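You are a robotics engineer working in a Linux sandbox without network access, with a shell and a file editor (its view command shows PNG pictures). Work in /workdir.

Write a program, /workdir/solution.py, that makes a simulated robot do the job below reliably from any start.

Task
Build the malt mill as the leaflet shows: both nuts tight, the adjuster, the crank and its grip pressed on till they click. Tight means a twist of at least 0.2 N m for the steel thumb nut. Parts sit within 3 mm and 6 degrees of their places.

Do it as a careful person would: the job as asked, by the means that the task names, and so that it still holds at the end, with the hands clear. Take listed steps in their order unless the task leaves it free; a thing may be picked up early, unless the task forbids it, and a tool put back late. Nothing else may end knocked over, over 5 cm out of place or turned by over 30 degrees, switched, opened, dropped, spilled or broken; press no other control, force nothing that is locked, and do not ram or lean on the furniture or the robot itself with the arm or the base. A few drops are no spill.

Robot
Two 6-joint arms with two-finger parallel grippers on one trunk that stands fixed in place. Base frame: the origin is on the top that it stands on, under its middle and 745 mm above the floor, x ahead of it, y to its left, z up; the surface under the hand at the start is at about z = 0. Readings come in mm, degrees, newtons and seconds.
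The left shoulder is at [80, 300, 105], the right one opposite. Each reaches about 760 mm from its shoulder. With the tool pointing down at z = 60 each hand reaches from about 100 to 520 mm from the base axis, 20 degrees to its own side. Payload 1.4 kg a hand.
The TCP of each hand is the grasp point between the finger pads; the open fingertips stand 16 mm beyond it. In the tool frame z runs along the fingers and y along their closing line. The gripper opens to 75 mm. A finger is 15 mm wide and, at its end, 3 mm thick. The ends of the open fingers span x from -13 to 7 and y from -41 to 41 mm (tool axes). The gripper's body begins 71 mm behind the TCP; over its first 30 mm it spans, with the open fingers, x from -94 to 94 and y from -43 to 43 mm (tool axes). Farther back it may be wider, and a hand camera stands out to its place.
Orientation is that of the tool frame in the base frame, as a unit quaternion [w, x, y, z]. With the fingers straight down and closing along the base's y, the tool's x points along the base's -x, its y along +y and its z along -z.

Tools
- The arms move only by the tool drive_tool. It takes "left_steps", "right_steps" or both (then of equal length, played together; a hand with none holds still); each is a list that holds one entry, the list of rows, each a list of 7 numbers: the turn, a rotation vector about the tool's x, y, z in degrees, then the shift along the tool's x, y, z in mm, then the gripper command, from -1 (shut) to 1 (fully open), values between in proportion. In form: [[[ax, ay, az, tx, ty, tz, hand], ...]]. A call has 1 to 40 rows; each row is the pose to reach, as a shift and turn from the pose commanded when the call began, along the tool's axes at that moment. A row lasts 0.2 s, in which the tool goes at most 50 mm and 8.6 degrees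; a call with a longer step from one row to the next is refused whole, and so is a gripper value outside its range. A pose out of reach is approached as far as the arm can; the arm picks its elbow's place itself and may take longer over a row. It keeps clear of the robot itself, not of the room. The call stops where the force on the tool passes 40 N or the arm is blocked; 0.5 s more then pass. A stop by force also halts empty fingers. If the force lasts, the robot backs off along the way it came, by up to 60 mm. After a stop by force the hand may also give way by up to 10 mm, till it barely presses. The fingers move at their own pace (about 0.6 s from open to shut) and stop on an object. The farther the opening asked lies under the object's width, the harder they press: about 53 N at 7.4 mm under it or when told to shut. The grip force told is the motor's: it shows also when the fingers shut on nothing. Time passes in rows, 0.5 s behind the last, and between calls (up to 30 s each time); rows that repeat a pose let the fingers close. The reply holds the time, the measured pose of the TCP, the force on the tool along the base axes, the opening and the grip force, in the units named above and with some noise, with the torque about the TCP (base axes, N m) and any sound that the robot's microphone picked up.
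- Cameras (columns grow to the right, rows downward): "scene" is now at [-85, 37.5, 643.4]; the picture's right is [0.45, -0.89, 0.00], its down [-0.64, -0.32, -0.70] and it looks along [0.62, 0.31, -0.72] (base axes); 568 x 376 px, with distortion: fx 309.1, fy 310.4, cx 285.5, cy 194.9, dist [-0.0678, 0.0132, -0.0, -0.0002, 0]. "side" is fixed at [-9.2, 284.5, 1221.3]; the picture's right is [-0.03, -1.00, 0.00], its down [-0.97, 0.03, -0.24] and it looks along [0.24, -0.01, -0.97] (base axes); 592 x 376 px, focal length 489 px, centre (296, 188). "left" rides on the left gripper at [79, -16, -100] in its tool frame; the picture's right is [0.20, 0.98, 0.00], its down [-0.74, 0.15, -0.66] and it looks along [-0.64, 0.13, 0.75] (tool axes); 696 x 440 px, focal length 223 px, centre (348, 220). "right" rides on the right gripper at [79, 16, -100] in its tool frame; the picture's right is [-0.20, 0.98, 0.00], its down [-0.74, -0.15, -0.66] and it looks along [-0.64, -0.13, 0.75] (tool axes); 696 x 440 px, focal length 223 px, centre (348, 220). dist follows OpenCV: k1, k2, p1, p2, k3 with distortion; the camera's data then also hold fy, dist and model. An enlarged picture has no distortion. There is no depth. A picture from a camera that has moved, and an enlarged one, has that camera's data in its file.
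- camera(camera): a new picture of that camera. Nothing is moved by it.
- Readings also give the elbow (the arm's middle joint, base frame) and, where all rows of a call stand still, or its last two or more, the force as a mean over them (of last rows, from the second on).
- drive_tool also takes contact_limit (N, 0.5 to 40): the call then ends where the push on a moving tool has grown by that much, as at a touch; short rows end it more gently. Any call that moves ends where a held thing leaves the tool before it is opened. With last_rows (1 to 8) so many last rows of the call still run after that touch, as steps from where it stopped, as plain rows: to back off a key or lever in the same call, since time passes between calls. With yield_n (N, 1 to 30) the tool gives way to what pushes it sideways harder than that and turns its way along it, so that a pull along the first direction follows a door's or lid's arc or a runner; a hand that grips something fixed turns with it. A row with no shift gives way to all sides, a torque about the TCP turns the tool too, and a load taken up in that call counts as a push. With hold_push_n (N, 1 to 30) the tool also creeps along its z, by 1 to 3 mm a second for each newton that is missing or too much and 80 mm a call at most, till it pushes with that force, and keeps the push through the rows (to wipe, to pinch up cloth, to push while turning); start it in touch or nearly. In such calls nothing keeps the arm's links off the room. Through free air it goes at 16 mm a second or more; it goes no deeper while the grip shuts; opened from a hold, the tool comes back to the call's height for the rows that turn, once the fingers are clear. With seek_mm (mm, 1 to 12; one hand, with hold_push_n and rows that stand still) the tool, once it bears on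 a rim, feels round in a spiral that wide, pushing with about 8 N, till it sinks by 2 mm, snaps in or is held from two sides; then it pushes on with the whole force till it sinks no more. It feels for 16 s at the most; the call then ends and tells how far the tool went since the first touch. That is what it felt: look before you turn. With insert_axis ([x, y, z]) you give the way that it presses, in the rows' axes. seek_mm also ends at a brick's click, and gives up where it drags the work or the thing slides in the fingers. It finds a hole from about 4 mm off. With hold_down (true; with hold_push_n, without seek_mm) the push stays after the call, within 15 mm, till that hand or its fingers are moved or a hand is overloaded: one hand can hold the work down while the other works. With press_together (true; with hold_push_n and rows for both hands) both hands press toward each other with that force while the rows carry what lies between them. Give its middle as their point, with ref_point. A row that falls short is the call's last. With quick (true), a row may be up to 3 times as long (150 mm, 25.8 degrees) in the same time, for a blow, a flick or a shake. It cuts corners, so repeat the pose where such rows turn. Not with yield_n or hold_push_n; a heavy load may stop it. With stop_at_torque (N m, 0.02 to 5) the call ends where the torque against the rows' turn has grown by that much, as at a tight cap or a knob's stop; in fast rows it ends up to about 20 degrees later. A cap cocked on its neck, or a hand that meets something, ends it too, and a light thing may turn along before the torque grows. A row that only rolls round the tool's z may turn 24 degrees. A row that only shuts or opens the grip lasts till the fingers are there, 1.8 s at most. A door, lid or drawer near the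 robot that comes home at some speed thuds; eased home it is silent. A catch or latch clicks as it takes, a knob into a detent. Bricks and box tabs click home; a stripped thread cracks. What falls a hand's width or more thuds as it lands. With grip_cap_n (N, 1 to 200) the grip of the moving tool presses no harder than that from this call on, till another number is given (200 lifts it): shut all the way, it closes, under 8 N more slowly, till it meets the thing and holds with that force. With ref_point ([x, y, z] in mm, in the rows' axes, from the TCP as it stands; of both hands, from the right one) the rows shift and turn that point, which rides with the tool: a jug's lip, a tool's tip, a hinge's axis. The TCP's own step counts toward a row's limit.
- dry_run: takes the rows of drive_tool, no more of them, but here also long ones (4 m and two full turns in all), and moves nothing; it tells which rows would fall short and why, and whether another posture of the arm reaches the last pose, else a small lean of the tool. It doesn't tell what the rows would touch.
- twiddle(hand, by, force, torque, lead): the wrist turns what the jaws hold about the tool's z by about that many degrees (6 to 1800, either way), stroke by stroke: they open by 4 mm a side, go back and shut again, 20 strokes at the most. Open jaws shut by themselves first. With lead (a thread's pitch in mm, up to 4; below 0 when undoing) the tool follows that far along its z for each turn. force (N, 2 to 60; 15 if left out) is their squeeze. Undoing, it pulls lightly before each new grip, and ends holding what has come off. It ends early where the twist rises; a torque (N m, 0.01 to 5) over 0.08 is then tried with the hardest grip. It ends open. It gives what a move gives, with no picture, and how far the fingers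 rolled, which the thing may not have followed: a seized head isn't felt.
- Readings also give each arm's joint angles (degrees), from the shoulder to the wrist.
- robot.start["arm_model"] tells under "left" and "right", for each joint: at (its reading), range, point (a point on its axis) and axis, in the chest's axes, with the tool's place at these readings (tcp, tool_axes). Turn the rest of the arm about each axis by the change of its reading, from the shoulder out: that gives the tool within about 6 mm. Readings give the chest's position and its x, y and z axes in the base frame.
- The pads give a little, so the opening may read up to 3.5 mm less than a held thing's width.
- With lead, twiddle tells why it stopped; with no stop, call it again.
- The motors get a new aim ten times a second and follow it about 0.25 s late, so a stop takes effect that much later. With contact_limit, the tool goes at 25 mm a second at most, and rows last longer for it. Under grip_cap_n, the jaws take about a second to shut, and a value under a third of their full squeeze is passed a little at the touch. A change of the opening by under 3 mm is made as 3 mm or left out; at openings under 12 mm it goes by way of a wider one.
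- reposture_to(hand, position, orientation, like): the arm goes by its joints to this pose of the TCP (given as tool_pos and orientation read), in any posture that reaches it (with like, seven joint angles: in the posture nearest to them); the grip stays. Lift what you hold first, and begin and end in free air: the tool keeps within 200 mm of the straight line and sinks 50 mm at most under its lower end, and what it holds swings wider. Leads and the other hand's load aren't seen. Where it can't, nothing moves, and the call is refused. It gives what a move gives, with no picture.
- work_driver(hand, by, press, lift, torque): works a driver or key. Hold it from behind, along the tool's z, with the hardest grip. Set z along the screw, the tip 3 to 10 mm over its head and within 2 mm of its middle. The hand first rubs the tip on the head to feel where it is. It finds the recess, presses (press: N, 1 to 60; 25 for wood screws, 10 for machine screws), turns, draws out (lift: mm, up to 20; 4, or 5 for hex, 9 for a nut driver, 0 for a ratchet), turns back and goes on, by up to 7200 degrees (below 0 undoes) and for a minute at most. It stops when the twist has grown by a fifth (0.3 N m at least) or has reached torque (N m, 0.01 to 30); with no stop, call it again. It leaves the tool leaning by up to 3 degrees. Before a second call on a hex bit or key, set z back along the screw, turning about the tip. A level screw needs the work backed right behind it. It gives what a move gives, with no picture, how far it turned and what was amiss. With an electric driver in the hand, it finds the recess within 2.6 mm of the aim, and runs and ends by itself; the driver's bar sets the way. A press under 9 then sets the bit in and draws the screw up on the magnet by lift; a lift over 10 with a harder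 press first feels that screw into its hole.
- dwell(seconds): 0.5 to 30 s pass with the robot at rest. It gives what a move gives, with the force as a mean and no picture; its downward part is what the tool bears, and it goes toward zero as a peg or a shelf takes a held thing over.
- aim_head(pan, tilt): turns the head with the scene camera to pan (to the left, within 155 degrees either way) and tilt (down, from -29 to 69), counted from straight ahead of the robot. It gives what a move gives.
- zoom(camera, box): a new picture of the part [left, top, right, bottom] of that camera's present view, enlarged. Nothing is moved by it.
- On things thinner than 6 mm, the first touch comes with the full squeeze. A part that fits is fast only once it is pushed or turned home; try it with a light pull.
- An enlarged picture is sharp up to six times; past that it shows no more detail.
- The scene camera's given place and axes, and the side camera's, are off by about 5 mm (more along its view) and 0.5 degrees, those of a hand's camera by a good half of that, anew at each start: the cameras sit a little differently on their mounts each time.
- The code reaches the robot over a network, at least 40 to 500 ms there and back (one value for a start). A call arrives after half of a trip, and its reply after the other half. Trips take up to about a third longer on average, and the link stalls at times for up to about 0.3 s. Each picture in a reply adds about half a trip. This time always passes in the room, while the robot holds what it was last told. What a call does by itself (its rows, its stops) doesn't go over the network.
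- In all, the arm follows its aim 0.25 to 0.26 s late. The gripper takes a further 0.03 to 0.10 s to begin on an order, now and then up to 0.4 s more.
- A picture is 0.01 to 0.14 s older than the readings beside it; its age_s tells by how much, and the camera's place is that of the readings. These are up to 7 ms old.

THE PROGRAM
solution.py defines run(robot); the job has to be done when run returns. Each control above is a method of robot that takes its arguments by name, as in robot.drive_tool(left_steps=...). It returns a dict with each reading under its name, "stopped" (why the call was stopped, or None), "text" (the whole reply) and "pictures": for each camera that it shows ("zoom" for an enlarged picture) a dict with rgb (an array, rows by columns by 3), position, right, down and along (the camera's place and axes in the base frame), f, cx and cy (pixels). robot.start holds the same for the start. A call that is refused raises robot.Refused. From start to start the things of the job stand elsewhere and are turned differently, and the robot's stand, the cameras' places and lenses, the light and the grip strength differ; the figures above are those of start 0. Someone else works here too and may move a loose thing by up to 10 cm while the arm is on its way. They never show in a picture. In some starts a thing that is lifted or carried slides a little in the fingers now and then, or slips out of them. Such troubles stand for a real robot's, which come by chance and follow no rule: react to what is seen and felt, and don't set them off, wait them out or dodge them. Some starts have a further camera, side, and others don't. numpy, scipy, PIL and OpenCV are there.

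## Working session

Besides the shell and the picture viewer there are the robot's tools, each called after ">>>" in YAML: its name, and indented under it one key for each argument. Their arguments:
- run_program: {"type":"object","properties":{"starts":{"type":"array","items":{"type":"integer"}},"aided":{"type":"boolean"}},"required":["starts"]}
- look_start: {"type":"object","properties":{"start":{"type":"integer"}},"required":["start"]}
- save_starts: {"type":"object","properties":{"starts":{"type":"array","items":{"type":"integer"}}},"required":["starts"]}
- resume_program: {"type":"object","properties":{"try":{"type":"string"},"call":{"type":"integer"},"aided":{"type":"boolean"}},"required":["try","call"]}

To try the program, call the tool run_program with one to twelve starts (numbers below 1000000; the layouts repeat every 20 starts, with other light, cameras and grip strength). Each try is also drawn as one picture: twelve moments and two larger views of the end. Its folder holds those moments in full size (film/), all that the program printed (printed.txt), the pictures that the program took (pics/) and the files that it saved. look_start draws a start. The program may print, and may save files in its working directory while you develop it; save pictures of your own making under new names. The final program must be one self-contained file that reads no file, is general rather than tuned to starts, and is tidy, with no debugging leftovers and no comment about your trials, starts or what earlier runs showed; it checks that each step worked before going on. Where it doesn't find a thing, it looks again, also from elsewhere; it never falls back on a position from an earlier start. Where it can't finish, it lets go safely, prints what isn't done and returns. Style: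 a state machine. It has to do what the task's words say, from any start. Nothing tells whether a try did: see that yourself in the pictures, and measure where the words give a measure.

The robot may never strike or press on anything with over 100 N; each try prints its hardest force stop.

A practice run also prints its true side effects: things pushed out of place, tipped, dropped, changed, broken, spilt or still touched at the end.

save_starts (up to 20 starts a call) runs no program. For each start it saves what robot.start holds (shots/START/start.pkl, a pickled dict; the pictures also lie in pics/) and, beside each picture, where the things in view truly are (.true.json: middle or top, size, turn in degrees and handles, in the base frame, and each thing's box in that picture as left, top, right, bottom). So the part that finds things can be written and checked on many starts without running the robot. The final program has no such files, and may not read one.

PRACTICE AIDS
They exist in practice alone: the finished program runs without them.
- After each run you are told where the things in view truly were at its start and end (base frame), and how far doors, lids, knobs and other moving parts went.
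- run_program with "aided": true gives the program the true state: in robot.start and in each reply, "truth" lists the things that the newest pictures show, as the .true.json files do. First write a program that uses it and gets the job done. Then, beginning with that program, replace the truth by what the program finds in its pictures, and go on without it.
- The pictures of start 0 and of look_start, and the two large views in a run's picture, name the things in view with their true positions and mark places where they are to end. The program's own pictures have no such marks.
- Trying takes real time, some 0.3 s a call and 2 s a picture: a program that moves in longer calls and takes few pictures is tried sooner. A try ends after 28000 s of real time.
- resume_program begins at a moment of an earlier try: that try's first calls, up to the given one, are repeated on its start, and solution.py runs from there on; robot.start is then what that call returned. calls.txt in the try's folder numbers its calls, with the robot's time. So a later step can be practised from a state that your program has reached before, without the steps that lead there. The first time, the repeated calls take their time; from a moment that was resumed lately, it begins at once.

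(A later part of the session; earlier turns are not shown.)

```bash
cd /workdir; cat src/k_plan.py src/m_builder.py
```

```text
# ---------------------------------------------------------------- choosing grasps

FINGER_FACE = np.array([[1, 0, 6.5], [0, 1, 16], [-0.85, 0.53, 13.9], [0, -1, 14]])  # a x + b z <= c
LIFT = 25.0
PAD_POINTS = np.array([[0, 0, 13], [-0.5, 0, 10], [-1.5, 0, 6], [-3, 0, 0]])
BLANK_PICTURE = dict(rgb=np.zeros((*PICTURE[::-1], 3), np.uint8), f=FOCAL, cx=PICTURE[0] / 2, cy=PICTURE[1] / 2)
BLANK_VIEW = View(BLANK_PICTURE, stance=None)
BLANK_VIEW.tool, BLANK_VIEW.camera = np.eye(4), CAMERA_MOUNT


@dataclass
class Grasp:
    kind: Kind
    frame: np.ndarray  # the tool in the part's frame
    width: float
    flaw: float

    @cached_property
    def doubt(self):
        """How unsure the hand's camera stays of the sideways place of the held part's lower end."""
        view, pad = BLANK_VIEW.moved(self.frame), apply(self.frame, PAD_POINTS[1])
        view.opening = self.width
        points, _, normals = view.outline(self.kind.shape, np.eye(4), 2.5)
        slopes = pixel_slopes(view, points, normals, pad) * view.mm_per_pixel(pad)
        evidence = slopes.T @ slopes * 133 / max(len(points), 12)
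        spread = np.linalg.inv(evidence + np.linalg.inv(spread_along(self.frame, [2, 5, 2, 3, 1, 3])))
        lever = np.c_[np.radians(np.cross(np.eye(3), -pad)).T, np.eye(3)][:2]
        return np.sqrt(np.trace(lever @ spread @ lever.T))


@cache
def grasps_of(kind):
    """The grasps that hold a part, each with a figure for how poorly."""
    grasps = []
    for band in kind.bands:
        heights = np.linspace(band.low + 2, band.high - 2, int(np.sqrt(band.high - band.low)) + 2)
        height, tilt, point, side = grid(heights, np.arange(-180, 180, 10), range(len(PAD_POINTS)),
                                         [0] if kind.is_round else [0, 180])
        frames = turn(2, side) @ shift(np.outer(height, UP)) @ turn(1, 180 + tilt) @ shift(-PAD_POINTS[point])
        along = np.arange(band.low + 0.25, band.high, 0.5)
        on_finger = apply(inverse(frames), np.outer(along, UP))[..., ::2]
        touch = np.all(on_finger @ FINGER_FACE[:, :2].T < FINGER_FACE[:, 2], -1)
        chord = touch.sum(1) / 2 + 0.1
        lever = length(apply(band.frame, np.outer(touch @ along / (2 * chord), UP)) - kind.centre)
        wrench = kind.weight * lever / chord / 3
        flaws = 25 / chord + wrench + 0.15 * np.maximum(PAD_POINTS[point, 2] - 6, 0)
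        frames, finger = band.frame @ frames, FINGER_BALLS + [0, band.width / 2 + 0.5, 0, 0]
        balls = np.r_[finger, finger * [1, -1, 1, 1], HAND_BALLS + [0, 0, 0, 3], [[*CAMERA_MOUNT[:3, 3], 32]]]
        free = np.all(kind.shape.distance(apply(frames, balls[:, :3])) > balls[:, 3], 1)
        usable = np.flatnonzero(free & (chord > 4.5) & (wrench < 7))
        grasps += [Grasp(kind, frames[i], band.width, flaws[i]) for i in usable]
    return grasps


@dataclass(eq=False)
class Spot:
    """Where a part is taken or left: poses that are all as good, its way up from there, and how hard it is pressed.

    So that the wrist reaches that high, the part may lean about an axis: a little on the spot, more higher up.
    """
    frames: np.ndarray
    rise: float
    push: float = 0.0
    leans: tuple = (0, 0)
    axis: np.ndarray = field(default_factory=UP.copy)

    def lift(self, height):
        """The move that takes the part this far up its way."""
        origin, lean = self.frames[0, :3, 3], np.interp(height, (20, 31), self.leans)
        return from_twist(np.r_[lean * self.axis, origin + height * UP]) @ shift(-origin)


def alike(thing, step=12):
    """The poses in which a part is the same as in its own."""
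    kind, frames = thing.kind, thing.frame[None]
    if kind.reversible:
        frames = np.concatenate([frames, frames @ shift(kind.centre) @ turn(0, 180) @ shift(np.negative(kind.centre))])
    turns = spins(step if kind.is_round else 180 if kind is PLATE else 360)
    return (frames[:, None] @ turns).reshape(-1, 4, 4)


def backing_way(tools):
    """The way in which open fingers leave a part: between upwards and backwards, but not sideways."""
    across = tools[..., :3, 1]
    return unit(unit(UP - across * across[..., 2:]) - tools[..., :3, 2])


def strain(calibration, tools, push=0.0):
    """The posture for each pose of the tool, and how awkward it is; infinite where the joints do not get there."""
    joints = calibration.solve(tools)
    room = joint_room(joints - calibration.errors[0])
    if push:
        room[room > 0] = np.minimum(room[room > 0], joint_room(calibration.command(joints[room > 0], Load(push * UP))))
    return joints, np.where(room > 2, 12 / np.maximum(room, 2), np.inf)


def hardships(room, spot, grasps, others, slack):
    """For each grasp, how hard it is at its best on the spot, and the part's pose for that."""
    def tightness(joints, *slacks):
        """A figure for how little room the hand has, with the fingers this far off the part; infinite without any."""
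        gaps = np.full(costs.shape, FAR)
        for width, slack in itertools.product(set(widths), slacks):
            rows, columns = np.nonzero(np.isfinite(costs) & (widths == width)[:, None])
            for first in range(0, len(rows), 500):
                some = rows[first:first + 500], columns[first:first + 500]
                gaps[some] = np.minimum(gaps[some], room.gaps(joints[some], width + 2 * slack, things=others).min(1))
            costs[gaps <= 0.8] = np.inf
        return 10 / (np.abs(gaps) + 1)

    upright = spot.frames[None] @ np.array([grasp.frame for grasp in grasps])[:, None]
    tools, heights = spot.lift(0) @ upright, np.linspace(spot.rise, 20, max(round(spot.rise / 18), 1))
    stages = [tools, shift(25 * backing_way(tools)) @ tools]
    stages += [spot.lift(height) @ upright for height in [*heights, *[8] * (spot.push > 0)]]
    postures, costs = zip(*[strain(room.calibration, stage, spot.push * (stage is tools)) for stage in stages])
    costs, widths = np.max(costs, 0), np.array([grasp.width for grasp in grasps])
    costs[apply(tools, HAND_BALLS[::4, :3])[..., 2].min(-1) < 12] = np.inf
    there = np.maximum(tightness(postures[0], slack, -0.5), tightness(postures[1], slack))
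    above = np.max([tightness(joints, -0.5) for joints in postures[2:]], 0)
    costs += there + above if spot.push else np.maximum(there, above)
    for row in np.flatnonzero(np.isfinite(costs).any(1) & (spot.push > 0)):
        costs[row] += 15 * max(grasps[row].doubt - 0.9, 0)
    if spot.push > 15:  # a hard push wants the fingers on the part's axis, and the camera looking down at its seat
        costs += 0.3 * length(np.array([grasp.frame[:2, 3] for grasp in grasps]))[:, None]
        costs += 20 * np.maximum(tools[..., 2, :3] @ DEEP + 0.1, 0)
    costs += np.maximum(np.sum(tools[..., :3, :3] * room.dislike, (-1, -2)), 0)
    return costs.min(1), spot.frames[costs.argmin(1)]


@dataclass
class Plan:
    """How a part is moved: the grasp, how wide the fingers open, its poses before and after, and its way up."""
    cost: float
    grasp: Grasp
    opening: float
    source: np.ndarray
    target: np.ndarray
    spot: Spot
    rise: float = LIFT


def free_place(room, bench, part):
    """The place on the mat with most room around it, well within the arm's reach."""
    x, y = grid(np.arange(-100, 81, 20), np.arange(-300, 301, 20))
    places = apply(bench.frame, np.c_[x, y, np.full(len(x), MAT_TOP)])
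    spaces = [thing.distance(places + 5 * UP) for thing in room.things if thing not in (part, bench)]
    fixtures = apply(bench.frame, [*STANDS, CRANK_REST, (100, 0, MAT_TOP)])
    spaces += [length(places - fixture) - 30 for fixture in fixtures]
    worth = np.minimum(np.min(spaces, 0), 130) - 0.3 * np.abs(length((places - ARM_FOOT)[:, :2]) - 330)
    return places[worth.argmax()]


def stages_of(room, bench, part):
    """The spots on the mat where a part may be put down."""
    place, kind = free_place(room, bench, part), part.kind
    return [Spot(alike(Thing(kind, shift(place + UP) @ turn(2, yaw) @ kind.resting(turns)), 90), LIFT)
            for turns in kind.stages for yaw in range(0, 360, 30)]


def anywhere(room, bench, part):
    """All spots on the mat as one."""
    return Spot(np.concatenate([spot.frames for spot in stages_of(room, bench, part)]), LIFT)


def anyhow(room, bench, part):
    """Spots over the mat for a part that keeps its present lean, from touching it to a little above."""
    low = shift([*-part.middle()[:2], -part.skin()[:, 2].min()]) @ part.frame
    return [Spot(shift(free_place(room, bench, part) + height * UP) @ spins(15) @ low, LIFT) for height in (1, 12, 24)]


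def plan_move(room, bench, part, goal, rise=LIFT):
    """The first move on a part's easiest way to its goal, which may lead over the mat to grasp it anew, or None."""
    kind, others = part.kind, room.without(part)
    grasps, plans = grasps_of(kind), []
    flaws = np.array([grasp.flaw for grasp in grasps])
    spots = [Spot(alike(part), rise), goal] + stages_of(room, bench, part)
    for slack in (5, 2.5):
        table = []
        for count in (2, len(spots)):
            table += [hardships(room, spot, grasps, others, slack) for spot in spots[len(table):count]]
            costs = np.array([cost for cost, _ in table])
            moves = costs[:, None] + costs[None] + flaws + 10 / slack
            totals, before = dijkstra(moves.min(-1) + 5 + 2 * kind.weight, indices=1, return_predecessors=True)
            if np.isfinite(totals[0]):
                best, after = moves[0, before[0]].argmin(), before[0]
                plans.append(Plan(totals[0], grasps[best], grasps[best].width + 2 * slack, table[0][1][best],
                                  table[after][1][best], spots[after], rise))
                if totals[0] - 2 * kind.weight < (25 if count == 2 else 55):
                    return plans[-1]
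    return min(plans, key=lambda plan: plan.cost, default=None)


def plan_hold(room, part, push):
    """How a part is best held where it is, to press on it."""
    spot, grasps = Spot(alike(part), 5, push), grasps_of(part.kind)
    costs, frames = hardships(room, spot, grasps, room.without(part), 5)
    best = np.argmin(costs + [grasp.flaw for grasp in grasps])
    if not np.isfinite(costs[best]):
        raise Trouble(f"no way to hold the {part.kind.name}")
    return Plan(costs[best], grasps[best], grasps[best].width + 10, frames[best], frames[best], spot)


def goals_of(step, frame):
    """The spots where the hand may leave the part of a step, whose seat is at the frame; the best first."""
    seat = Thing(step.kind, frame @ shift(step.drop * UP))
    across = unit(np.cross(seat.middle() - ARM_FOOT, UP))
    return [Spot(alike(seat), step.entry - step.drop + 5, step.push, leans, across) for leans in step.leans]


STROKE_OPENING, FINGERTIP = 33.0, np.array([0, 0, 16.0])


def plan_strokes(room, nut, seat):
    """The grasp with which a nut can be turned farthest on its way down, and the first and last angle of that."""
    others, options = room.without(nut), []
    turns = turn(2, np.arange(0, -360, -5))
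    for grasp in grasps_of(NUT):
        if grasp.frame[2, 2] < -0.5 and grasp.flaw < 4:
            free = np.ones(len(turns), bool)
            for height in (0, 8):
                joints, costs = strain(room.calibration, seat @ shift(height * UP) @ turns @ grasp.frame)
                free &= costs < 3
                if free.any():
                    free[free] = room.gaps(joints[free], STROKE_OPENING, things=others).min(1) > 3
            reaches = [np.argmin(np.roll(free, -first)) for first in range(len(free))]
            first, reach = -5.0 * np.argmax(reaches), 5.0 * (max(reaches) - 1)
            options.append((reach - 15 * grasp.flaw + room.random.normal(0, 3), grasp, first, first - reach))
    _, grasp, first, last = max(options, key=lambda option: option[0])
    if first - last < 30:
        raise Trouble("no room to turn the nut")
    return grasp, first, last


def plan_poke(room, points):
    """The pose of the tool in which the shut fingertips press best from above on one of the points."""
    point, yaw, tilt = grid(range(len(points)), np.arange(0, 360, 10), np.arange(-60, 61, 5))
    tools = shift(points[point]) @ turn(2, yaw) @ turn(1, 180 + tilt) @ shift(-FINGERTIP)
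    joints, costs = strain(room.calibration, shift(15 * UP) @ tools)
    costs += strain(room.calibration, tools, CLICK_PUSH)[1] + 0.05 * np.abs(tilt)
    usable = np.flatnonzero(np.isfinite(costs))
    gaps = room.gaps(joints[usable], SHUT).min(1)
    if not np.any(gaps > 1):
        raise Trouble("no way to press on the part")
    return tools[usable[np.argmin(costs[usable] + 30 / np.maximum(gaps, 0.1))]]


def plan_drag(room, part):
    """The pose of the tool with its shut fingertips on a part, and the shift that takes the part within its grasp."""
    others, skin, options = room.without(part), part.skin(), []
    yaw, tilt, roll = grid(np.arange(0, 360, 15), np.arange(-40, 41, 10), np.arange(-30, 31, 15))
    tools = (shift([*part.middle()[:2], skin[:, 2].max()]) @ turn(2, yaw) @ turn(1, 180 + tilt) @ turn(0, roll)
             @ shift(-FINGERTIP))
    for way in apply(spins(15), [[55, 0, 0], [85, 0, 0]]).reshape(-1, 3) if np.ptp(skin[:, 2]) < 40 else []:
        moves, costs = shift(np.linspace(0, way, 6)), 0.03 * (np.abs(tilt) + np.abs(roll) + length(way))
        passes = [Thing(part.kind, shift(3 * UP) @ move @ part.frame) for move in moves[1:]]
        if passes[-1].middle()[0] < ARM_FOOT[0] or min(thing.gap(others) for thing in passes) < 1:
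            continue
        for move in moves:
            joints, strains = strain(room.calibration, move @ tools)
            usable = np.isfinite(costs + strains)
            gaps = room.gaps(joints[usable], SHUT, things=others).min(1, initial=FAR)
            costs[~usable] = np.inf
            costs[usable] += np.where(gaps > 4, strains[usable] + 10 / np.maximum(gaps, 4), np.inf)
        if np.isfinite(costs.min()):
            end = Spot(alike(Thing(part.kind, moves[-1] @ part.frame)), LIFT)
            ease = hardships(room, end, grasps_of(part.kind), others, 5)[0].min()
            options.append((costs.min() + 3 * ease, tools[costs.argmin()], way))
    cost, tool, way = min(options, key=lambda option: option[0], default=(np.inf, None, None))
    if not np.isfinite(cost):
        raise Trouble(f"no way to draw the {part.kind.name} into the open")
    return tool, way


# ---------------------------------------------------------------- the job

WORKPLACES = (340, 310, 30), (340, 160, 30), (340, 460, 30), (220, 310, 30)
UNKNOWN_HEIGHT = 170.0  # no loose part stands higher
PATIENCE = 8  # how often one step may go wrong


class State(Enum):
    CALIBRATE = auto()
    SURVEY = auto()
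    INSPECT = auto()
    GRASP = auto()
    DRAG = auto()
    PUT_DOWN = auto()
    INSERT = auto()
    SEAT = auto()
    CHECK = auto()
    SCREW = auto()
    PRESS = auto()
    RECOVER = auto()
    REGAIN = auto()
    PARK = auto()
    DONE = auto()


@dataclass
< truncated lines 301-374 >
...(postures - c) * [1, 1, 1, 1, 1, 0.6]) for c in chosen], 0).argmax()])
        del chosen[0]
        while chosen:
            arm.travel(chosen.pop(effort(np.array(chosen), arm.target).argmin()))
            view = hand.look(apply(base, outline))
            fit = sight_base(view, base, 36 if len(sightings) < 5 else 9)
            if fit.support > 0.45:
                sightings.append((view.stance, inverse(view.camera) @ fit.frame))
                room.calibration, base = calibrate(sightings)
                arm.target = arm.joints
        log("cal", np.array([sighting_miss(s, room.calibration, base) for s in sightings]), room.calibration.errors[0])
        sightings = [sighting for sighting in sightings if sighting_miss(sighting, room.calibration, base) < 5]
        if len(sightings) < 9:
            raise Trouble("the base was not seen well enough")
        room.calibration, base = calibrate(sightings)
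        arm.target = arm.joints
        self.mill, self.bench = Mill(Thing(BASE, base)), Thing(BENCH, base @ BENCH_FROM_BASE)
        self.arrange([])
        return State.SURVEY

    def survey(self):
        """Looks for the missing parts, around the place where one was lost or else everywhere."""
        room, bench, now, near, spent = self.room, self.bench, self.now, self.now.lost_at, []
        if near is None:
            places = np.array([apply(bench.frame, (x, y, 20)) for row, y in enumerate(np.linspace(-370, 420, 6))
                               for x in (-195, -35, 120)[::(-1) ** row]])
            places += room.random.normal(0, [20, 20, 0]) * bool(now.surveys)
            area, floors = bench.frame[:3, 3] + [[-330, -490, 0], [250, 530, 0]], (0, MAT_TOP, 26)
        else:
            places = apply(spins(72), [70, 0, 0]) + [*near[:2], 20]
            area, floors = near + [[-190], [190]], (0, MAT_TOP, 28, 42, 144)
        self.arm.set_jaws(SHUT)
        views = [self.hand.look_from(patch(place, 125), (290, 350), (0, 10), above=UNKNOWN_HEIGHT + 20)
                 for place in places]
        if near is None:
            spread = [0.01, 0.01, 0.5, 3, 3, 0.01]
            bench.frame = refine(BENCH.shape, bench.frame, views, spread, (4, 2.5, 1.5, 1, 0.6)).frame
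            now.surveys += 1
            self.arrange(self.loose if self.missing and now.surveys % 4 else [])
        now.part = now.lost_at = None
        LOG.get("views", lambda *a: 0)(views)
        for patience in (3, 8, 24):
            if self.missing:
                finds = find_parts(self.missing, Sweep(views, *area, room.things, floors), spent, patience)
                self.arrange(self.loose + [find.thing for find in finds])
                log("found", [(find.thing.kind.name, round(find.score, 2), find.thing.middle().round().tolist()) for find in finds].__repr__())
                doubtful = [find.thing for find in finds if find.score < 0.95 or not find.thing.kind.is_small]
                spent += [part for part in doubtful if not self.confirm(part, UNKNOWN_HEIGHT)]
        log("missing", [kind.name for kind in self.missing].__repr__())
        urgent = self.step.kind in self.missing or self.missing and not self.done
        if urgent and (near is not None or now.surveys % 3):
            return State.SURVEY
        if all(part.kind is not self.step.kind for part in self.loose):
            raise Trouble(f"no {self.step.kind.name} is to be found")
        return State.INSPECT

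    def confirm(self, part, above=0.0):
        """Corrects a part and those near it by a close look, or forgets it; says if it is there."""
        find, wide = self.hand.study(part, above)
        kind = find.thing.kind
        there = find.score > (0.6 if kind.is_small else 0.55)
        if there:
            part.frame = find.thing.frame
            rivals = [other for other in self.loose if other.kind is kind and kind is not part.kind]
            for rival in rivals:
                rival.kind = part.kind
            if rivals or kind in self.missing:
                part.kind = kind
        for other in self.loose:
            views = [wide.among(self.room.things, other)]
            if other is not part and other.is_near(part, 45) and views[0].shows(other.skin()).mean() > 0.8:
                find = home_in(other, views, self.room.without(other))
                log("near", other.kind.name, find.score, offset_from(find.thing.frame, other.frame))
                other.frame = find.thing.frame if find.score > 0.6 else other.frame
        self.arrange([other for other in self.loose if there or other is not part])
        return there

    def inspect(self):
        """Picks a part for the present step and takes a close look at it."""
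        now, parts = self.now, [part for part in self.loose if part.kind is self.step.kind]
        if now.part not in self.loose:
            if not parts:
                return State.SURVEY
            now.part = max(parts, key=lambda part: part.frame[2, 2])
        kind = now.part.kind
        if not self.confirm(now.part):
            now.lost_at = now.part.middle()
            raise Trouble(f"the {kind.name} is gone from its place")
        if now.part.kind is not kind:
            now.part = None
            raise Trouble(f"this is not the {kind.name}")
        return State.GRASP

    def grasp(self):
        """Takes the part for the mill, or for the mat if it must be grasped anew or only lies in the way."""
        now, part, room = self.now, self.now.part, self.room
        rise = self.rise_of(part)
        if self.step.kind is CRANK:
            self.mill.set_swing(0.0)
        goals = goals_of(self.step, self.mill.seat(self.step)) if part.kind is self.step.kind else []
        plans = (plan_move(room, self.bench, part, spot, rise) for spot in goals or [anywhere(room, self.bench, part)])
        now.plan = next(filter(None, plans), None)
        if not now.plan and now.failures % 2 == 0 and (part.kind.is_small or now.failures):
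            return State.DRAG
        if not now.plan:
            others = [other for other in self.loose if other.is_near(part, 40) or other.kind is part.kind]
            now.part = room.random.choice([other for other in others if other is not part] or [part])
            raise Trouble(f"no way to grasp the {part.kind.name}")
        log("PLAN", self.done, part.kind.name, now.plan.cost, now.plan.grasp.width, now.plan.opening, describe(now.plan.source @ now.plan.grasp.frame), describe(now.plan.target @ now.plan.grasp.frame), now.plan.spot in goals, now.plan.spot.leans)
        self.hand.take(part, now.plan)
        return State.INSERT if now.plan.spot in goals else State.PUT_DOWN

    def height_on_seat(self, part):
        """How far a part lies above the seat of the present step; None if it is not on its way onto that."""
        offset = apply(inverse(self.mill.seat(self.step)), part.middle()) - part.kind.middle
        engaged = part.kind is self.step.kind and length(offset[:2]) < 6 and -7 < offset[2] < self.step.entry + 1
        return offset[2] if engaged else None

    def rise_of(self, part):
        """How far a part has to be lifted to come free, which is farther where it is caught over its seat."""
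        height = self.height_on_seat(part)
        return LIFT if height is None else max(self.step.entry + 5 - height, LIFT)

    def drag(self):
        self.hand.drag(self.now.part)
        return self.take_up_again(self.now.part)

    def put_down(self):
        part = self.now.part = self.hand.put_down(self.now.plan)
        self.hand.back_off()
        return self.take_up_again(part)

    def take_up_again(self, part):
        """Goes on with a part that has been moved, or with another if it only lay in the way."""
        self.now.part, self.now.efforts = part if part.kind is self.step.kind else None, self.now.efforts + 1
        if self.now.efforts > 6:
            raise Trouble(f"the {part.kind.name} does not get into a grasp that fits")
        return State.INSPECT

    def insert(self):
        now, step, clicks = self.now, self.step, self.arm.clicks
        now.plan = self.hand.bring(now.plan, step.entry + 4 - step.drop)
        self.hand.insert(self.mill, step, now.plan)
        now.placed, now.efforts, now.fast = True, 0, step.clicks and self.arm.clicks > clicks
        return State.SEAT

    def seat(self):
        """Presses the held part home and lets go of it."""
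        now, step, hand, clicks = self.now, self.step, self.hand, self.arm.clicks
        if not now.fast:
            hand.press(step.push, self.room.held.frame[:3, 3], step.slack)
            now.fast = step.clicks and self.arm.clicks > clicks
        if not now.fast and (hand.carried().frame - self.mill.seat(step))[2, 3] < -9:
            now.placed = False
            raise Trouble(f"the {step.kind.name} meets no seat")
        if step.kind is GRIP:
            hand.straighten(self.mill)
        now.part = hand.release(now.plan.opening)
        hand.back_off()
        return State.CHECK

    def check(self):
        """Looks whether the part sits in its place, and goes on to the next step only if it does."""
        now, step, mill, swing = self.now, self.step, self.mill, self.mill.swing
        least_support = 0.22 if now.fast else 0.3
        if step.kind in (CRANK, GRIP) and self.hand.sight_crank(mill):
            least_support = 0.15 if step.kind is CRANK else least_support
        elif step.kind is GRIP:
            raise Trouble("the crank is not to be seen on its shaft")
        if now.placed:
            now.part.frame = mill.swung(now.part.frame, mill.swing - swing)
        found = self.hand.gauge(mill, step, least_support)
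        if now.fast and not found:
            raise Trouble(f"the {step.kind.name} is not to be seen in its place")
        seat = mill.seat(step)
        self.arrange([part for part in self.loose if part is not now.part] + [found] * bool(found))
        now.part, now.placed = found, bool(found)
        if not found:
            now.lost_at = seat[:3, 3]
            return State.SURVEY
        height, askew = (found.frame - seat)[2, 3], abs(mill.swing) * (step.kind is GRIP)
        if step.kind is GRIP and height < step.slack:
            found.frame = seat @ shift(height * UP)
        unfastened = (step.clicks or step.kind is NUT) and not now.fast
        amiss = height > (2 if now.fast else 1) * SEATED
        if (unfastened and step.kind is NUT or now.efforts < 2 and (unfastened or amiss)
                or now.efforts < 4 and askew > STRAIGHT):
            now.efforts += 1
            return State.SCREW if step.kind is NUT else State.PRESS
        if height > (1 if unfastened else 2) * SEATED:
            now.placed, now.efforts = now.fast, 0
            raise Trouble(f"the {step.kind.name} does not go down")
        if askew > 1.5 * STRAIGHT:
            now.efforts = 0
            raise Trouble("the crank does not stay in line")
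        found.frame = seat
        mill.parts.append(found)
        log("DONE", self.done, step.kind.name, height, self.arm.reply["time_s"])
        self.done, self.now, self.room.dislike = self.done + 1, Progress(), np.zeros((3, 3))
        return State.INSPECT if self.done < len(LEAFLET) else State.PARK

    def screw(self):
        self.hand.screw(self.mill, self.step, self.now.part)
        self.now.fast = True
        self.hand.back_off()
        return State.CHECK

    def press(self):
        """Presses once more on a part that is not home: with the fingertips, or, as the grip sways, holding it."""
        now, step, clicks = self.now, self.step, self.arm.clicks
        if step.kind is GRIP:
            now.plan = plan_hold(self.room, now.part, step.push)
            self.hand.clasp(now.part, now.plan)
            return State.SEAT
        self.hand.poke(now.part, CLICK_PUSH if step.clicks else 15, (now.part.frame - self.mill.seat(step))[2, 3])
        now.fast |= step.clicks and self.arm.clicks > clicks
        return State.CHECK

    def recover(self):
        """Frees the hand after something went wrong: a held part is left on its seat or put on the mat."""
        now, arm, room, hand = self.now, self.arm, self.room, self.hand
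        if not self.mill:
            return State.CALIBRATE
        arm.load, room.dislike = hand.weight(), room.random.normal(0, 2, (3, 3))
        arm.target, arm.bias = arm.joints, np.zeros(6)
        if room.held:
            part = hand.carried()
            height = self.height_on_seat(part)
            on_seat = now.placed or height is not None and height < self.step.entry
            if not hand.is_holding():
                room.held, now.part, now.placed, now.lost_at = None, part, on_seat, None if on_seat else part.middle()
                room.things += [part] * int(on_seat)
            elif on_seat:
                now.part, now.placed = hand.release(hand.grasp.width + 5), True
            else:
                hand.back_off()
                spots = [anywhere(room, self.bench, part)] + anyhow(room, self.bench, part)
                now.part = hand.put_down(hand.plan_for(spots))
        elif arm.jaws == SHUT and arm.width > 3:
            arm.set_jaws(min(arm.width + 7, OPEN), Load())
        arm.play([arm.target], Load())
        hand.back_off()
        return State.REGAIN

    def regain(self):
        """Makes sure of the mill's place and takes up the step again."""
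        now, mill, hand = self.now, self.mill, self.hand
        mill.search(hand.look_from(patch(mill.base.frame[:3, 3], 200), (360, 420), (10, 35), above=UNKNOWN_HEIGHT))
        if self.step.kind is GRIP and not now.placed and not hand.sight_crank(mill):
            raise Trouble("the crank is not to be seen on its shaft")
        mill.locate([hand.look_from(mill.whole().surround(10), (230, 300), (25, 50))])
        if now.placed or self.step.kind in self.missing and now.failures % 4 == 0:
            return State.CHECK
        return State.SURVEY if now.lost_at is not None or now.failures % 3 == 0 else State.INSPECT

    def park(self):
        """Lets go of what is still held, takes the hand well clear and says what is not done."""
        arm, room, hand = self.arm, self.room, self.hand
        with suppress(Exception):
            arm.reset()
            if room.held:
                arm.slide(shift(hand.carried().dropped(room.things).middle() - hand.carried().middle()) @ arm.tool, 5)
        with suppress(Exception):
            if room.held or arm.jaws == SHUT and arm.width > 3:
                room.held = None
                arm.set_jaws(min(arm.width + 8, OPEN), Load())
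            if self.mill:
                hand.back_off()
                hand.look_from(self.mill.whole().surround(40), (330, 400), (10, 45), above=250)
        undone = [step.kind.name for step in LEAFLET[self.done:]]
        print("Not done: " + ", ".join(undone) if undone else "The mill is built.")
        return State.DONE


def run(robot):
    builder = Builder(robot)
    while builder.state is not State.DONE:
        builder.advance()
```

```bash
cd /workdir; sed -n 22,108p src/m_builder.py; cat src/j_find.py
```

```text
    RECOVER = auto()
    REGAIN = auto()
    PARK = auto()
    DONE = auto()


@dataclass
class Progress:
    """How far the present step has got."""
    part: Thing = None
    plan: Plan = None
    placed: bool = False
    fast: bool = False
    efforts: int = 0
    failures: int = 0
    surveys: int = 0
    lost_at: np.ndarray = None


class Builder:
    """The state machine: each state is a method that does its work and returns the next state."""

    def __init__(self, robot):
        self.room = Room()
        self.arm = Arm(robot, self.room)
        self.hand = Hand(self.arm)
        self.state, self.done, self.now = State.CALIBRATE, 0, Progress()
        self.mill = self.bench = None

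    @property
    def step(self):
        return LEAFLET[self.done]

    @property
    def loose(self):
        return [thing for thing in self.room.things if thing.kind in PARTS and thing not in self.mill.parts]

    @property
    def missing(self):
        """The kinds of the parts that are still needed and whose places are not known."""
        needed, known = Counter(step.kind for step in LEAFLET[self.done:]), Counter(part.kind for part in self.loose)
        return list((needed - known).elements())

    def arrange(self, loose):
        """Sets up the room with these loose parts in it."""
        fixed = [self.mill.base, self.bench] + surroundings(self.bench.frame, loose) + TRUNK
        self.room.things = fixed + self.mill.parts + loose

    def advance(self):
        try:
            self.state = getattr(self, self.state.name.lower())()
        except Exception as trouble:
            log("TROUBLE", self.done, self.state.name, repr(trouble), "" if isinstance(trouble, Trouble) else traceback.format_exc())
            self.now.failures += 1
            self.state = State.RECOVER if self.now.failures <= PATIENCE else State.PARK
            print(f"step {self.done + 1}: {trouble}")

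    def calibrate(self):
        """Finds the mill's base and learns from pictures of it where the hand truly is."""
        arm, room, hand = self.arm, self.room, self.hand
        unknown = [block((100, -250, 0), (700, 950, UNKNOWN_HEIGHT)), block((580, -450, 0), (780, 1050, 600))]
        room.things = unknown + TRUNK
        arm.reset()
        if not self.now.failures:
            arm.glide(np.linspace(arm.target, arm.target + [0, -13, -7, -2, 0, 0], 10), np.full(10, 20.0), jaws=SHUT)
        for place in np.array(WORKPLACES, float):
            view = hand.look_from(patch(place, 200), (380, 430), (0, 12))
            base = spot_base(view, place)
            if base is not None:
                break
        else:
            raise Trouble("the base is not to be seen")
        sightings = [(view.stance, inverse(view.camera) @ base)]
        room.calibration, base = calibrate(sightings)
        arm.target = arm.joints
        outline = np.r_[np.stack(grid((-112, 0, 112), (-68, 68), [-20]), 1),
                        np.stack(grid((-75, 75), (-15, 15), [128]), 1)]
        postures, chosen = viewpoints(room, apply(base, outline), (240, 330), (0, 45), SHUT)[0], [arm.target]
        postures = postures[postures[:, 1] > -36]
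        for _ in range(11):
            chosen.append(postures[np.min([length((postures - c) * [1, 1, 1, 1, 1, 0.6]) for c in chosen], 0).argmax()])
        del chosen[0]
        while chosen:
            arm.travel(chosen.pop(effort(np.array(chosen), arm.target).argmin()))
            view = hand.look(apply(base, outline))
            fit = sight_base(view, base, 36 if len(sightings) < 5 else 9)
            if fit.support > 0.45:


# ---------------------------------------------------------------- calibrating on the mill's base

def level(place):
    """The pose of the base that stands on the mat at x, y and a heading."""
    return shift([*place[:2], MAT_TOP + MILL_FLOOR]) @ turn(2, place[2])


def laid_flat(view, image, corner, cell, counts):
    """A view's image laid onto the level plane of the corner, with its columns along x and its rows along y."""
    lens = np.array([[view.focal, 0, view.centre[0]], [0, view.focal, view.centre[1]], [0, 0, 1]])
    to_pixels = lens @ view.camera[:3, :3].T @ np.c_[[cell, 0, 0], [0, cell, 0], corner - view.camera[:3, 3]]
    return cv2.warpPerspective(image, to_pixels, tuple(map(int, counts)), borderValue=[np.nan] * 3,
                               flags=cv2.INTER_LINEAR | cv2.WARP_INVERSE_MAP)


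def spot_base(view, middle):
    """The pose of the base, found from its red plate, or None."""
    corner = np.r_[middle[:2] - 300, MAT_TOP + MILL_FLOOR]
    red, green, blue = np.moveaxis(np.nan_to_num(laid_flat(view, view.smooth, corner, 2, (300, 300))), -1, 0)
    mask = (red > 1.12 * green + 8) & (green - blue < 0.45 * (red - green))
    mask = cv2.morphologyEx(mask.astype(np.uint8), cv2.MORPH_OPEN, np.ones((3, 3)))
    fits = []
    for contour in cv2.findContours(mask, cv2.RETR_EXTERNAL, cv2.CHAIN_APPROX_NONE)[0]:
        centre, sides, angle = cv2.minAreaRect(contour)
        if 50 < max(sides) < 110 and 18 < min(sides) < 45:
            angle = (angle + 90 * (sides[1] > sides[0])) % 180
            guess = level([*corner[:2] + 2 * np.array(centre), angle])
            fits.append(sight_base(view, guess, 18))
    best = max(fits, key=lambda fit: fit.support, default=None)
    return best.frame if best and best.support > 0.45 else None


def sight_base(view, guess, reach):
    """Fits the base to one picture, in which it may lie off the guess by the reach."""
    frame = best_of(BASE.shape, displaced(guess, reach, 3, (-4, -2, 0, 2, 4)), [view], 3)[0]
    frame = refine(BASE.shape, frame, [view], [2, 2, 4, 15, 15, 15], (5, 3.5, 2)).frame
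    frame = best_of(BASE.shape, tipped(frame, 7, 0.7), [view], 1.5)[0]
    return refine(BASE.shape, frame, [view], [4, 4, 4, 15, 15, 15], (2, 1.2, 0.8, 0.5, 0.3))


def calibrate(sightings):
    """The calibration and the pose of the base that best explain the sightings: (stance, base as the camera saw it)."""
    stances, seen = zip(*sightings)
    stance = Stance(np.array([s.joints for s in stances]), np.array([s.torques for s in stances]))
    count = len(Calibration.SPREAD)

    def bases(calibration):
        return calibration.tool(calibration.joints(stance)) @ calibration.mount @ np.array(seen)

    def misses(unknowns):
        found, base = bases(Calibration.from_deviations(unknowns[:count])), level(unknowns[count:])
        turns = Rotation.from_matrix(found[:, :3, :3] @ base[:3, :3].T).as_rotvec(degrees=True)
        errors = np.c_[turns / 0.1, (found[:, :3, 3] - base[:3, 3]) / 0.4].ravel()
        return np.r_[unknowns[:count], errors / (1 + (errors / 3) ** 2) ** 0.25]

    first = bases(Calibration())[0]
    unknowns = least_squares(misses, np.r_[np.zeros(count), first[:2, 3], heading(first[:3, 0])], method="lm").x
    return Calibration.from_deviations(unknowns[:count]), level(unknowns[count:])


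def sighting_miss(sighting, calibration, base):
    """How far a sighting puts the base off its pose, in mm at the distance of the camera."""
    stance, seen = sighting
    miss = offset_from(calibration.tool(calibration.joints(stance)) @ calibration.mount @ seen, base)
    return length(miss * [5, 5, 5, 1, 1, 1])


# ---------------------------------------------------------------- finding the loose parts

CELL = 2.0


@dataclass
class Find:
    thing: Thing
    score: float


def ranked(finds):
    return sorted(finds, key=lambda find: -find.score)


def colour_misses(seen, colour):
    """How the seen colours differ from a colour in tint and brightness, each in its usual spread."""
    red, green, blue = np.moveaxis(np.log(np.add(seen, 4) / np.add(colour, 4)), -1, 0)
    return np.stack([(red - green) / 0.08, (blue - green) / 0.11, green / 0.35], -1)


class Sweep:
    """What several views show together on level planes over an area, apart from the known things."""

    def __init__(self, views, low, high, known, floors):
        self.views, self.low, self.known, self.floors = views, np.array(low[:2]), known, np.array(floors)
        self.counts = np.array([fft.next_fast_len(int(span / CELL)) for span in np.subtract(high, low)[:2]])
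        self.images, self.planes = [self.masked(view) for view in views], {}

    def masked(self, view):
        """The view's image, with NaN on the known parts, on what is kept out of, and along the fixtures' edges."""
        shown = view.behind([thing for thing in self.known if thing.kind in PARTS]).shows(view.level_points(0), 0)
        shown &= view.behind([thing for thing in self.known if thing.is_block]).shows(view.level_points(45), 0)
        shown = shown.reshape(-1, len(np.arange(2, view.size[0], 4))).astype(np.float32)
        shown = cv2.resize(shown, tuple(map(int, view.size)))
        for thing in self.known:
            if thing.kind in (BENCH, BASE):
                for pixel in view.outline(thing.kind.shape, thing.frame, 1.5)[1]:
                    cv2.circle(shown, tuple(map(int, np.round(pixel))), 2, 0, -1)
        return np.where(shown[..., None] > 0.9, view.smooth, np.nan)

    def plane(self, height):
        """The spectrum of the edges and the colours on the plane at a height."""
        if height not in self.planes:
            edges, weights = np.zeros(self.counts[::-1], np.complex64), np.full(self.counts[::-1], 0.01)
            colours = np.zeros((*weights.shape, 3))
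            for view, image in zip(self.views, self.images):
                nadir, above = (view.camera[:2, 3] - self.low) / CELL, (view.camera[2, 3] - height) / CELL
                first, last = [np.clip(nadir + side * 1.2 * above, 0, self.counts).astype(int) for side in (-1, 1)]
                if np.all(last - first > 4):
                    corner = np.r_[self.low + (first - 0.25) * CELL, height]
                    fine = laid_flat(view, image, corner, CELL / 2, 2 * (last - first))
                    flat = cv2.resize(fine, None, fx=0.5, fy=0.5)
                    seen, window = edge_field(flat, 2 + view.grain), np.s_[first[1]:last[1], first[0]:last[0]]
                    rows, columns = np.ogrid[window]
                    slant = ((columns - nadir[0]) ** 2 + (rows - nadir[1]) ** 2) / above ** 2
                    weight = np.isfinite(seen) / (1 + slant) ** 6
                    edges[window] += np.nan_to_num(seen) * weight
                    colours[window] += np.nan_to_num(flat) * weight[..., None]
                    weights[window] += weight
            self.planes[height] = (fft.fft2((edges / weights).astype(np.complex64)),
                                   np.uint8(colours / np.maximum(weights - 0.01, 1e-6)[..., None]))
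        return self.planes[height]

    def hunches(self, kind):
        """The poses in which the part, as seen from above, fits the edges and the colours best."""
        found = []
        for turns in kind.lies:
            points, ways, face, height = from_above(kind, turns)
            planes = [self.plane(4 * round((floor + height) / 4)) for floor in self.floors]
            spectra, colours = map(np.array, zip(*planes))
            best, best_yaw = np.zeros((2, *spectra.shape), np.float32)
            for yaw in [0] if kind.is_round and turns[1] % 180 == 0 else np.arange(0, 360, 650 / kind.shape.size):
                rotation, template = turn(2, yaw)[:2, :2], np.zeros(spectra.shape[1:], np.complex64)
                columns, rows = np.round(points @ rotation.T / CELL).astype(int).T
                np.add.at(template, (rows, columns), -doubled(ways @ rotation.T) / (len(points) + 15))
                scores = fft.ifft2(spectra * fft.fft2(template).conj()).real
                best_yaw[scores > best] = yaw
                np.maximum(best, scores, out=best)
            peaks = (best == ndimage.maximum_filter(best, (3, 7, 7))) & (best > 0.15)
            levels, rows, columns = np.nonzero(peaks)
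            places = shift(np.c_[self.low + CELL * np.c_[columns, rows], self.floors[levels]])
            places = places @ turn(2, best_yaw[peaks])
            cells = np.clip(np.round((apply(places, face)[..., :2] - self.low) / CELL), 0, self.counts - 1).astype(int)
            seen = np.median(colours[levels[:, None], cells[..., 1], cells[..., 0]], 1)
            scores = best[peaks] - 0.07 * np.maximum(length(colour_misses(seen, kind.colour)) - 1.5, 0)
            resting = kind.resting(turns)
            found += [Find(Thing(kind, places[i] @ resting), scores[i]) for i in np.argsort(-scores)[:200]]
        return ranked(found)


@cache
def from_above(kind, turns):
    """What shows a resting part from above: points and directions of edges, points on its face, their usual height."""
    frame = kind.resting(turns)
    eye = apply(inverse(frame), 320 * UP)
    points, ways = kind.shape.edges(eye, 1.5, True)
    clear = ~kind.shape.hides(points, eye, -0.05)
    points, ways = apply(frame, points[clear]), ways[clear] @ frame[:3, :3].T
    height = np.median(points[:, 2])
    plain = (np.abs(points[:, 2] - height) < 20) & (np.abs(ways[:, 2]) < 0.8)
    face = apply(frame, kind.shape.skin[~kind.shape.hides(kind.shape.skin, eye)])
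    return points[plain, :2], unit(ways[plain, :2]), face[::len(face) // 40 + 1] * [0.9, 0.9, 1], height


def views_of(thing, views, others, count=4):
    """The views that show most of the thing, and largest."""
    middle, points = thing.middle(), thing.skin()[::7]
    views = [view for view in views if np.all(np.abs(view.project(middle) / view.size - 0.5) < 0.5)]
    worth = np.array([view.shows(points).mean() ** 4 / view.mm_per_pixel(middle) for view in views])
    best = np.argsort(-worth)[:count]
    return [views[index].among(others, thing) for index in best if worth[index] > 0.2 * worth.max()]


def off_colour(thing, views):
    """How unlike its kind the body and the tip of the thing are coloured in the views; up to 2 is usual."""
    samples, tip = [view.colours(thing) for view in views], thing.kind.tip
    start = tip[0] if tip else np.inf
    bodies = [np.median(seen[heights < start], 0) for heights, seen in samples if np.sum(heights < start) > 3]
    tips = [np.quantile(length(colour_misses(seen[heights >= start], tip[1])), 0.25)
            for heights, seen in samples if np.sum(heights >= start) > 3]
    body = length(np.median(colour_misses(bodies, thing.kind.colour), 0)) if bodies else 9.0
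    return body, min(tips, default=3.5 if tip else 0.0)


def looks_like_twin(thing, views):
    """From 0 to 1: the long roller shows the yellow band of the short one, or the grip's hole is at its other end."""
    signs = []
    for view in views:
        if thing.kind is LONG_ROLLER:
            heights, seen = view.colours(thing)
            _, green, blue = seen[np.abs(heights - 127.5) < 4].T + 4
            signs += [4 * np.median(np.log(green / blue)) - 1.5] if len(green) > 1 else []
        elif thing.kind is GRIP:
            for end, outward in ((0, -1), (60, 1)):
                face = apply(thing.frame, np.concatenate([apply(spins(60), [radius, 0, end]) for radius in (2, 7)]))
                slant = angle_between(view.camera[:3, 3] - face[0], outward * thing.frame[:3, 2])
                if slant < 72 and view.shows(face).all():
                    middle, rim = np.median(view.colours_at(face).sum(1).reshape(2, -1), 1) + 10
                    signs.append(outward * (8 * np.log(rim / middle) - 1))
    return np.clip(np.mean(signs), 0, 1) if signs else 0.0


def home_in(thing, views, supports):
    """Fits a resting part that lies within some mm and degrees of its guessed pose; a true one scores above 0.5."""
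    kind = thing.kind
    shape, frame = Shape().add(kind.shape, -kind.middle), thing.frame @ shift(kind.middle)
    lean = 5 if abs(frame[2, 2]) < 0.99 or not kind.is_round else 1
    frame = best_of(shape, np.concatenate([displaced(shift(height * UP) @ frame, 4.5, 1.5, (-3, 0, 3))
                                           for height in ((-4, -2, 0) if lean > 1 else (0,))]), views, 2)[0]
    if lean > 1:
        frame = best_of(shape, tipped(frame, 16, 2), views, 2)[0]
    frame = refine(shape, frame, views, [lean, lean, 5, 3, 3, 1.5], (2.0, 1.2, 0.8, 0.5)).frame
    fits = [refine(shape, frame, [view], [0.4, 0.4, 0.4, 1.5, 1.5, 0.5], (1.5, 0.8, 0.5)) for view in views]
    scores = [fit.support + 0.5 * best_of(shape, fit.frame[None], [view], 1)[1] for fit, view in zip(fits, views)]
    edges = np.average(scores, weights=[fit.points + 1 for fit in fits])
    thing = Thing(kind, frame @ shift(-kind.middle))
    body, tip = off_colour(thing, views)
    return Find(thing, edges - 0.15 * max(body - 2, 0) - np.clip(0.07 * (tip - 2), 0, 0.3)
                - 0.3 * looks_like_twin(thing, views) - np.clip(0.04 * (abs(thing.gap(supports)) - 2), 0, 0.25))


def twins(thing):
    """What the thing is easily mistaken for: the other roller, itself end for end or resting in another way."""
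    kind, band = thing.kind, thing.kind.bands[0]
    if kind.is_small or kind is CRANK:
        yaw = turn(2, heading(thing.frame[:3, 0]))
        return [Thing(kind, shift(thing.middle() - apply(frame, kind.middle)) @ frame) for turns in kind.lies
                for frame in yaw @ spins(180 if kind is CRANK else 24 if turns[1] % 180 else 360) @ kind.resting(turns)]
    if kind in (TUBE, PLATE):
        return []
    middle = (band.low + band.high) / 2 * UP
    frames = thing.frame, thing.frame @ shift(middle) @ turn(0, 180) @ shift(-middle)
    return [Thing(other, frame) for other in (ROLLERS if kind in ROLLERS else [kind]) for frame in frames
            if other is not kind or frame is not thing.frame]


def glance(thing, views, reach=4.5):
    """The thing moved within the reach to where it agrees best with the views, and how well."""
    yaws = 3 * np.arange(-(reach // 4), reach // 4 + 1)
    frame = best_of(thing.kind.shape, displaced(thing.frame, reach, 1.5, yaws), views, 2)[0]
    frame, agreement = best_of(thing.kind.shape, displaced(frame, 1.5, 0.75), views, 1)
    return Find(Thing(thing.kind, frame), agreement)


def identify(thing, views, supports):
    """The best fit of a guessed part or of one of its twins."""
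    finds = [home_in(thing, views, supports)]
    if finds[0].score > 0.15:
        others = ranked(glance(twin.dropped(supports), views) for twin in twins(finds[0].thing))
        finds += [home_in(other.thing, views, supports) for other in others[:3]]
    return ranked(finds)[0]


def finds_of(kind, tries, sweep, spent):
    """Follows up the best hunches for a kind, except for those near to a spent one."""
    leads, finds = [], []
    for hunch in sweep.hunches(kind):
        if any(other.distance(hunch.thing.middle()) < 4 for other in sweep.known if other.is_block):
            continue
        middle = hunch.thing.middle()
        rests = (Thing(kind, shift(middle) @ spin @ shift(-middle) @ hunch.thing.frame).dropped(sweep.known)
                 for spin in spins(180))
        thing = next((thing for thing in rests if abs(thing.middle() - middle)[2] < 30), None)
        views = thing and not any(map(thing.resembles, spent)) and views_of(thing, sweep.views, sweep.known)
        if views:
            promise = hunch.score + glance(thing, views).score - 0.15 * max(off_colour(thing, views)[0], 1.5)
            leads.append((promise, thing, views))
        if len(leads) >= 5 * tries:
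            break
    for _, thing, views in sorted(leads, key=lambda lead: -lead[0])[:tries]:
        if not any(find.score > 0.85 and find.thing.distance(thing.middle()) < 0 for find in finds):
            finds.append(identify(thing, views, sweep.known))
    return finds


def find_parts(wanted, sweep, spent=(), patience=3):
    """The likeliest parts of the wanted kinds (a list, with repeats) that the sweep shows."""
    finds, parts = [], []
    for kind in dict.fromkeys(wanted):
        finds += finds_of(kind, patience + 2 * wanted.count(kind), sweep, spent)
    for find in ranked(finds):
        thing, solid = find.thing, [thing for thing in sweep.known if not thing.is_block]
        if (find.score > 0.3 and sum(part.thing.kind is thing.kind for part in parts) < wanted.count(thing.kind)
                and not any(map(thing.overlaps, solid + [part.thing for part in parts]))
                and not any(map(thing.resembles, spent))):
            parts.append(find)
    return parts
```

```bash
cd /workdir; sed -n 150,238p src/f_parts.py; cat dev/t31.py; ls runs | tail -20
```

```text
            ((0, 0), (0, 40), (0, 90)), centre=(0, 0, 4.25), reversible=True, crown=(8.5, 0, 8.5))
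TUBE = Kind("tube", turned([(9.9, 0), (9.9, 93)], [(5.2, 0), (5.2, 93)]), (37, 40, 37), (Band(20, 0, 93),),
            ((0, 0), (0, 90)), weight=0.3, centre=(0, 0, 46.5), reversible=True, crown=(7.5, 0, 93))
PLATE = Kind("end plate", plate_shape(), (188, 69, 59), (Band(54, -24, 24, shift([0, 0, 5]) @ turn(1, 90)),),
             weight=2.0, centre=(0, 0, 5), is_round=False, stages=((0, 0),), crown=(40, 0, 10))
NUT = Kind("nut", turned([(8, 0), (8, 5), (11.8, 5), (11.8, 15.6), (11.5, 16)], [(4.25, 0), (4.25, 16)]), (73, 80, 76),
           (Band(23.6, 5, 16),), ANY_WAY, weight=0.4)
ADJUSTER = Kind("adjuster", turned([(11.5, 0), (11.5, 14.8), (10.3, 16)], [(5.2, 0), (5.2, 12)]), (165, 140, 47),
                (Band(23, 0, 14.8),), ANY_WAY, crown=(0, 0, 16))
CRANK = Kind("crank", crank_shape(), (53, 82, 60),
             (Band(22, 0, 32), Band(21.2, 0, 23, turn(2, 90)),
              Band(6.8, 33, 67, shift([CRANK_ARM, 0, 0]) @ turn(2, 90)),
              Band(8, 12, 90, shift([0, 0, 28]) @ turn(1, 90) @ turn(2, 90))),
             ((0, 0), (90, 0), (-90, 0), (0, 15), (180, -20)), weight=0.7, centre=(42, 0, 26), is_round=False,
             stages=((0, 15), (-90, 0)), tip=(36, (120, 126, 122)), crown=(0, 0, 32))
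GRIP = Kind("grip", turned([(10.5, 0), (11.5, 1), (11.5, 36.4), (11.5, 55.6), (8.5, 60)], [(4.3, 0), (4.3, 36)]),
            (138, 109, 72), (Band(23, 1, 55.6),), ANY_WAY, weight=0.2, centre=(0, 0, 31))
PARTS = BUSH, LONG_ROLLER, SHORT_ROLLER, RING, TUBE, PLATE, NUT, ADJUSTER, CRANK, GRIP

STANDS, CRANK_REST = np.array([[100, 280.4, MAT_TOP], [100, 190.3, MAT_TOP]]), np.array([10, -283.5, MAT_TOP])


def bench_shape():
    """The mat, with the two roller stands, the crank's rest and the battens for the end plate."""
    shape = Shape().box((0, 0, MAT_TOP / 2), (320, 740, MAT_TOP)).box(CRANK_REST + 12 * UP, (44, 16, 24))
    for stand, side in zip(STANDS, (-1, 1)):
        shape.box(stand + 9 * UP, (34, 34, 18), [(*stand[:2], 5.5)]).box((100, 40 * side, MAT_TOP + 5), (66, 8, 10))
    return shape


BENCH = Kind("bench", bench_shape(), is_round=False)
BENCH_FROM_BASE = turn(2, -90) @ shift([45, 0, -MAT_TOP - MILL_FLOOR])


def block(low, high, frame=np.eye(4)):
    """A box-shaped space to keep out of."""
    return Thing(Kind("block", Shape().box(np.add(low, high) / 2, np.subtract(high, low))), frame)


def surroundings(bench, parts=()):
    """The clutter beside the mat, the wall, and the leaning leaflets, set back where parts have pushed them."""
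    things = [block((330, -800, 0), (400, 800, 900), bench),
              block((-500, -800, 0), (200, -465, 45), bench), block((-500, 525, 0), (200, 800, 70), bench)]
    for y in np.arange(-733, 590, 221):
        half = block((0, y, 0), (40, y + 221, 420), bench @ shift([184, 0, 0]) @ turn(1, 30))
        pushed = -min([0] + [half.distance(part.skin()).min() for part in parts])
        things.append(replace(half, frame=shift(1.2 * pushed * bench[:3, 0]) @ half.frame))
    return things


TRUNK = [block((-95, -60, 0), (50, 60, 800)), block((-100, -430, 0), (600, -235, 500))]


CLICK_PUSH, SEATED, STRAIGHT = 32.0, 1.4, 0.9
TIGHT, AMPLY_TIGHT = 0.23, 0.29  # N m


@dataclass(eq=False)
class Step:
    """A part's seat in the frame of the base, and how far above the seat the part begins to fit."""
    kind: Kind
    seat: tuple
    entry: float
    push: float = 8.0  # how hard it is pressed while it is held
    drop: float = 0.0  # how far above its seat it may be let go
    leans: tuple = ((0, 0),)  # how far it may lean on its seat and at the top of its way, the best first
    catches: tuple = ()  # further heights at which it may catch
    slack: float = 4.0  # how far above its seat it may stop before it is pressed or screwed
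    loose_host: Kind = None  # the part that it goes onto, while that can still sway
    clicks: bool = False


LEAFLET = (
    Step(BUSH, (ROLLER_X, 0, -9), 9, drop=3),
    Step(BUSH, (-ROLLER_X, 0, -9), 9, drop=3),
    Step(LONG_ROLLER, (ROLLER_X, 0, -9), 16),
    Step(SHORT_ROLLER, (-ROLLER_X, 0, -9), 16),
    Step(RING, (ROLLER_X, 0, 83), 53, drop=3, loose_host=LONG_ROLLER),
    Step(RING, (-ROLLER_X, 0, 83), 41, drop=3, loose_host=SHORT_ROLLER),
    Step(TUBE, (ROD_X, 0, 0), ROD_TOP),
    Step(TUBE, (-ROD_X, 0, 0), ROD_TOP),
    Step(PLATE, PLATE_SEAT, 43, leans=((2, 10), (4.5, 13), (6.3, 16)), catches=(31,)),
    Step(BUSH, (ROLLER_X, 0, 94), 42, drop=3, catches=(9,), loose_host=LONG_ROLLER),
    Step(BUSH, (-ROLLER_X, 0, 94), 30, drop=3, catches=(9,), loose_host=SHORT_ROLLER),
    Step(NUT, (ROD_X, 0, 103), 20.2, push=3, drop=7, slack=12),
    Step(NUT, (-ROD_X, 0, 103), 20.2, push=3, drop=7, slack=12),
    Step(ADJUSTER, (-ROLLER_X, 0, 112), 12, push=CLICK_PUSH, slack=7, clicks=True),
    Step(CRANK, CRANK_SEAT, 18, push=3, slack=7, clicks=True),
    Step(GRIP, CRANK_SEAT + CRANK_PIN, 36, push=CLICK_PUSH, slack=7, loose_host=CRANK, clicks=True))
from lib import *
def load(run,n):
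    D,bench,B,P,L=pickle.load(open(f'/workdir/runs/{run}/survey{n}.pkl','rb'));V=[]
    for d,t,c in D: v=unpack(d);v.tool,v.camera=t,c;V.append(v)
    return V,bench,B,P,L
if __name__=='__main__':
  out=[]
  for run,n,p in (('036_start506',2,(255,570,20)),('036_start515',2,(346,497,20))):
    V,bench,B,P,L=load(run,n);p=apply(bench,np.array(p)-[360,320,0]);print(run,p,[(k,f[:3,3].round().tolist()) for k,f in L])
    for v in sorted(V,key=lambda v:length((v.camera[:3,3]-p)[:2]))[:3]:
        c=v.project(p[None])[0];out.append('/tmp/c%d.png'%len(out));cv2.imwrite(out[-1],cv2.resize(cv2.getRectSubPix(bright(v.rgb),(160,110),tuple(map(float,c))),None,fx=3,fy=3)[...,::-1])
  os.system('python sheet.py 4 1800 '+' '.join(out)+' ../runs/036_start503/ov/19[12].jpg')
032_start431
032_start432
032_start434
032_start435
032_start436
032_start437
033_start0
033_start12
034_start1
034_start2
035_start3
035_start4
036_start500
036_start501
036_start502
036_start503
036_start504
036_start506
036_start512
036_start515
```

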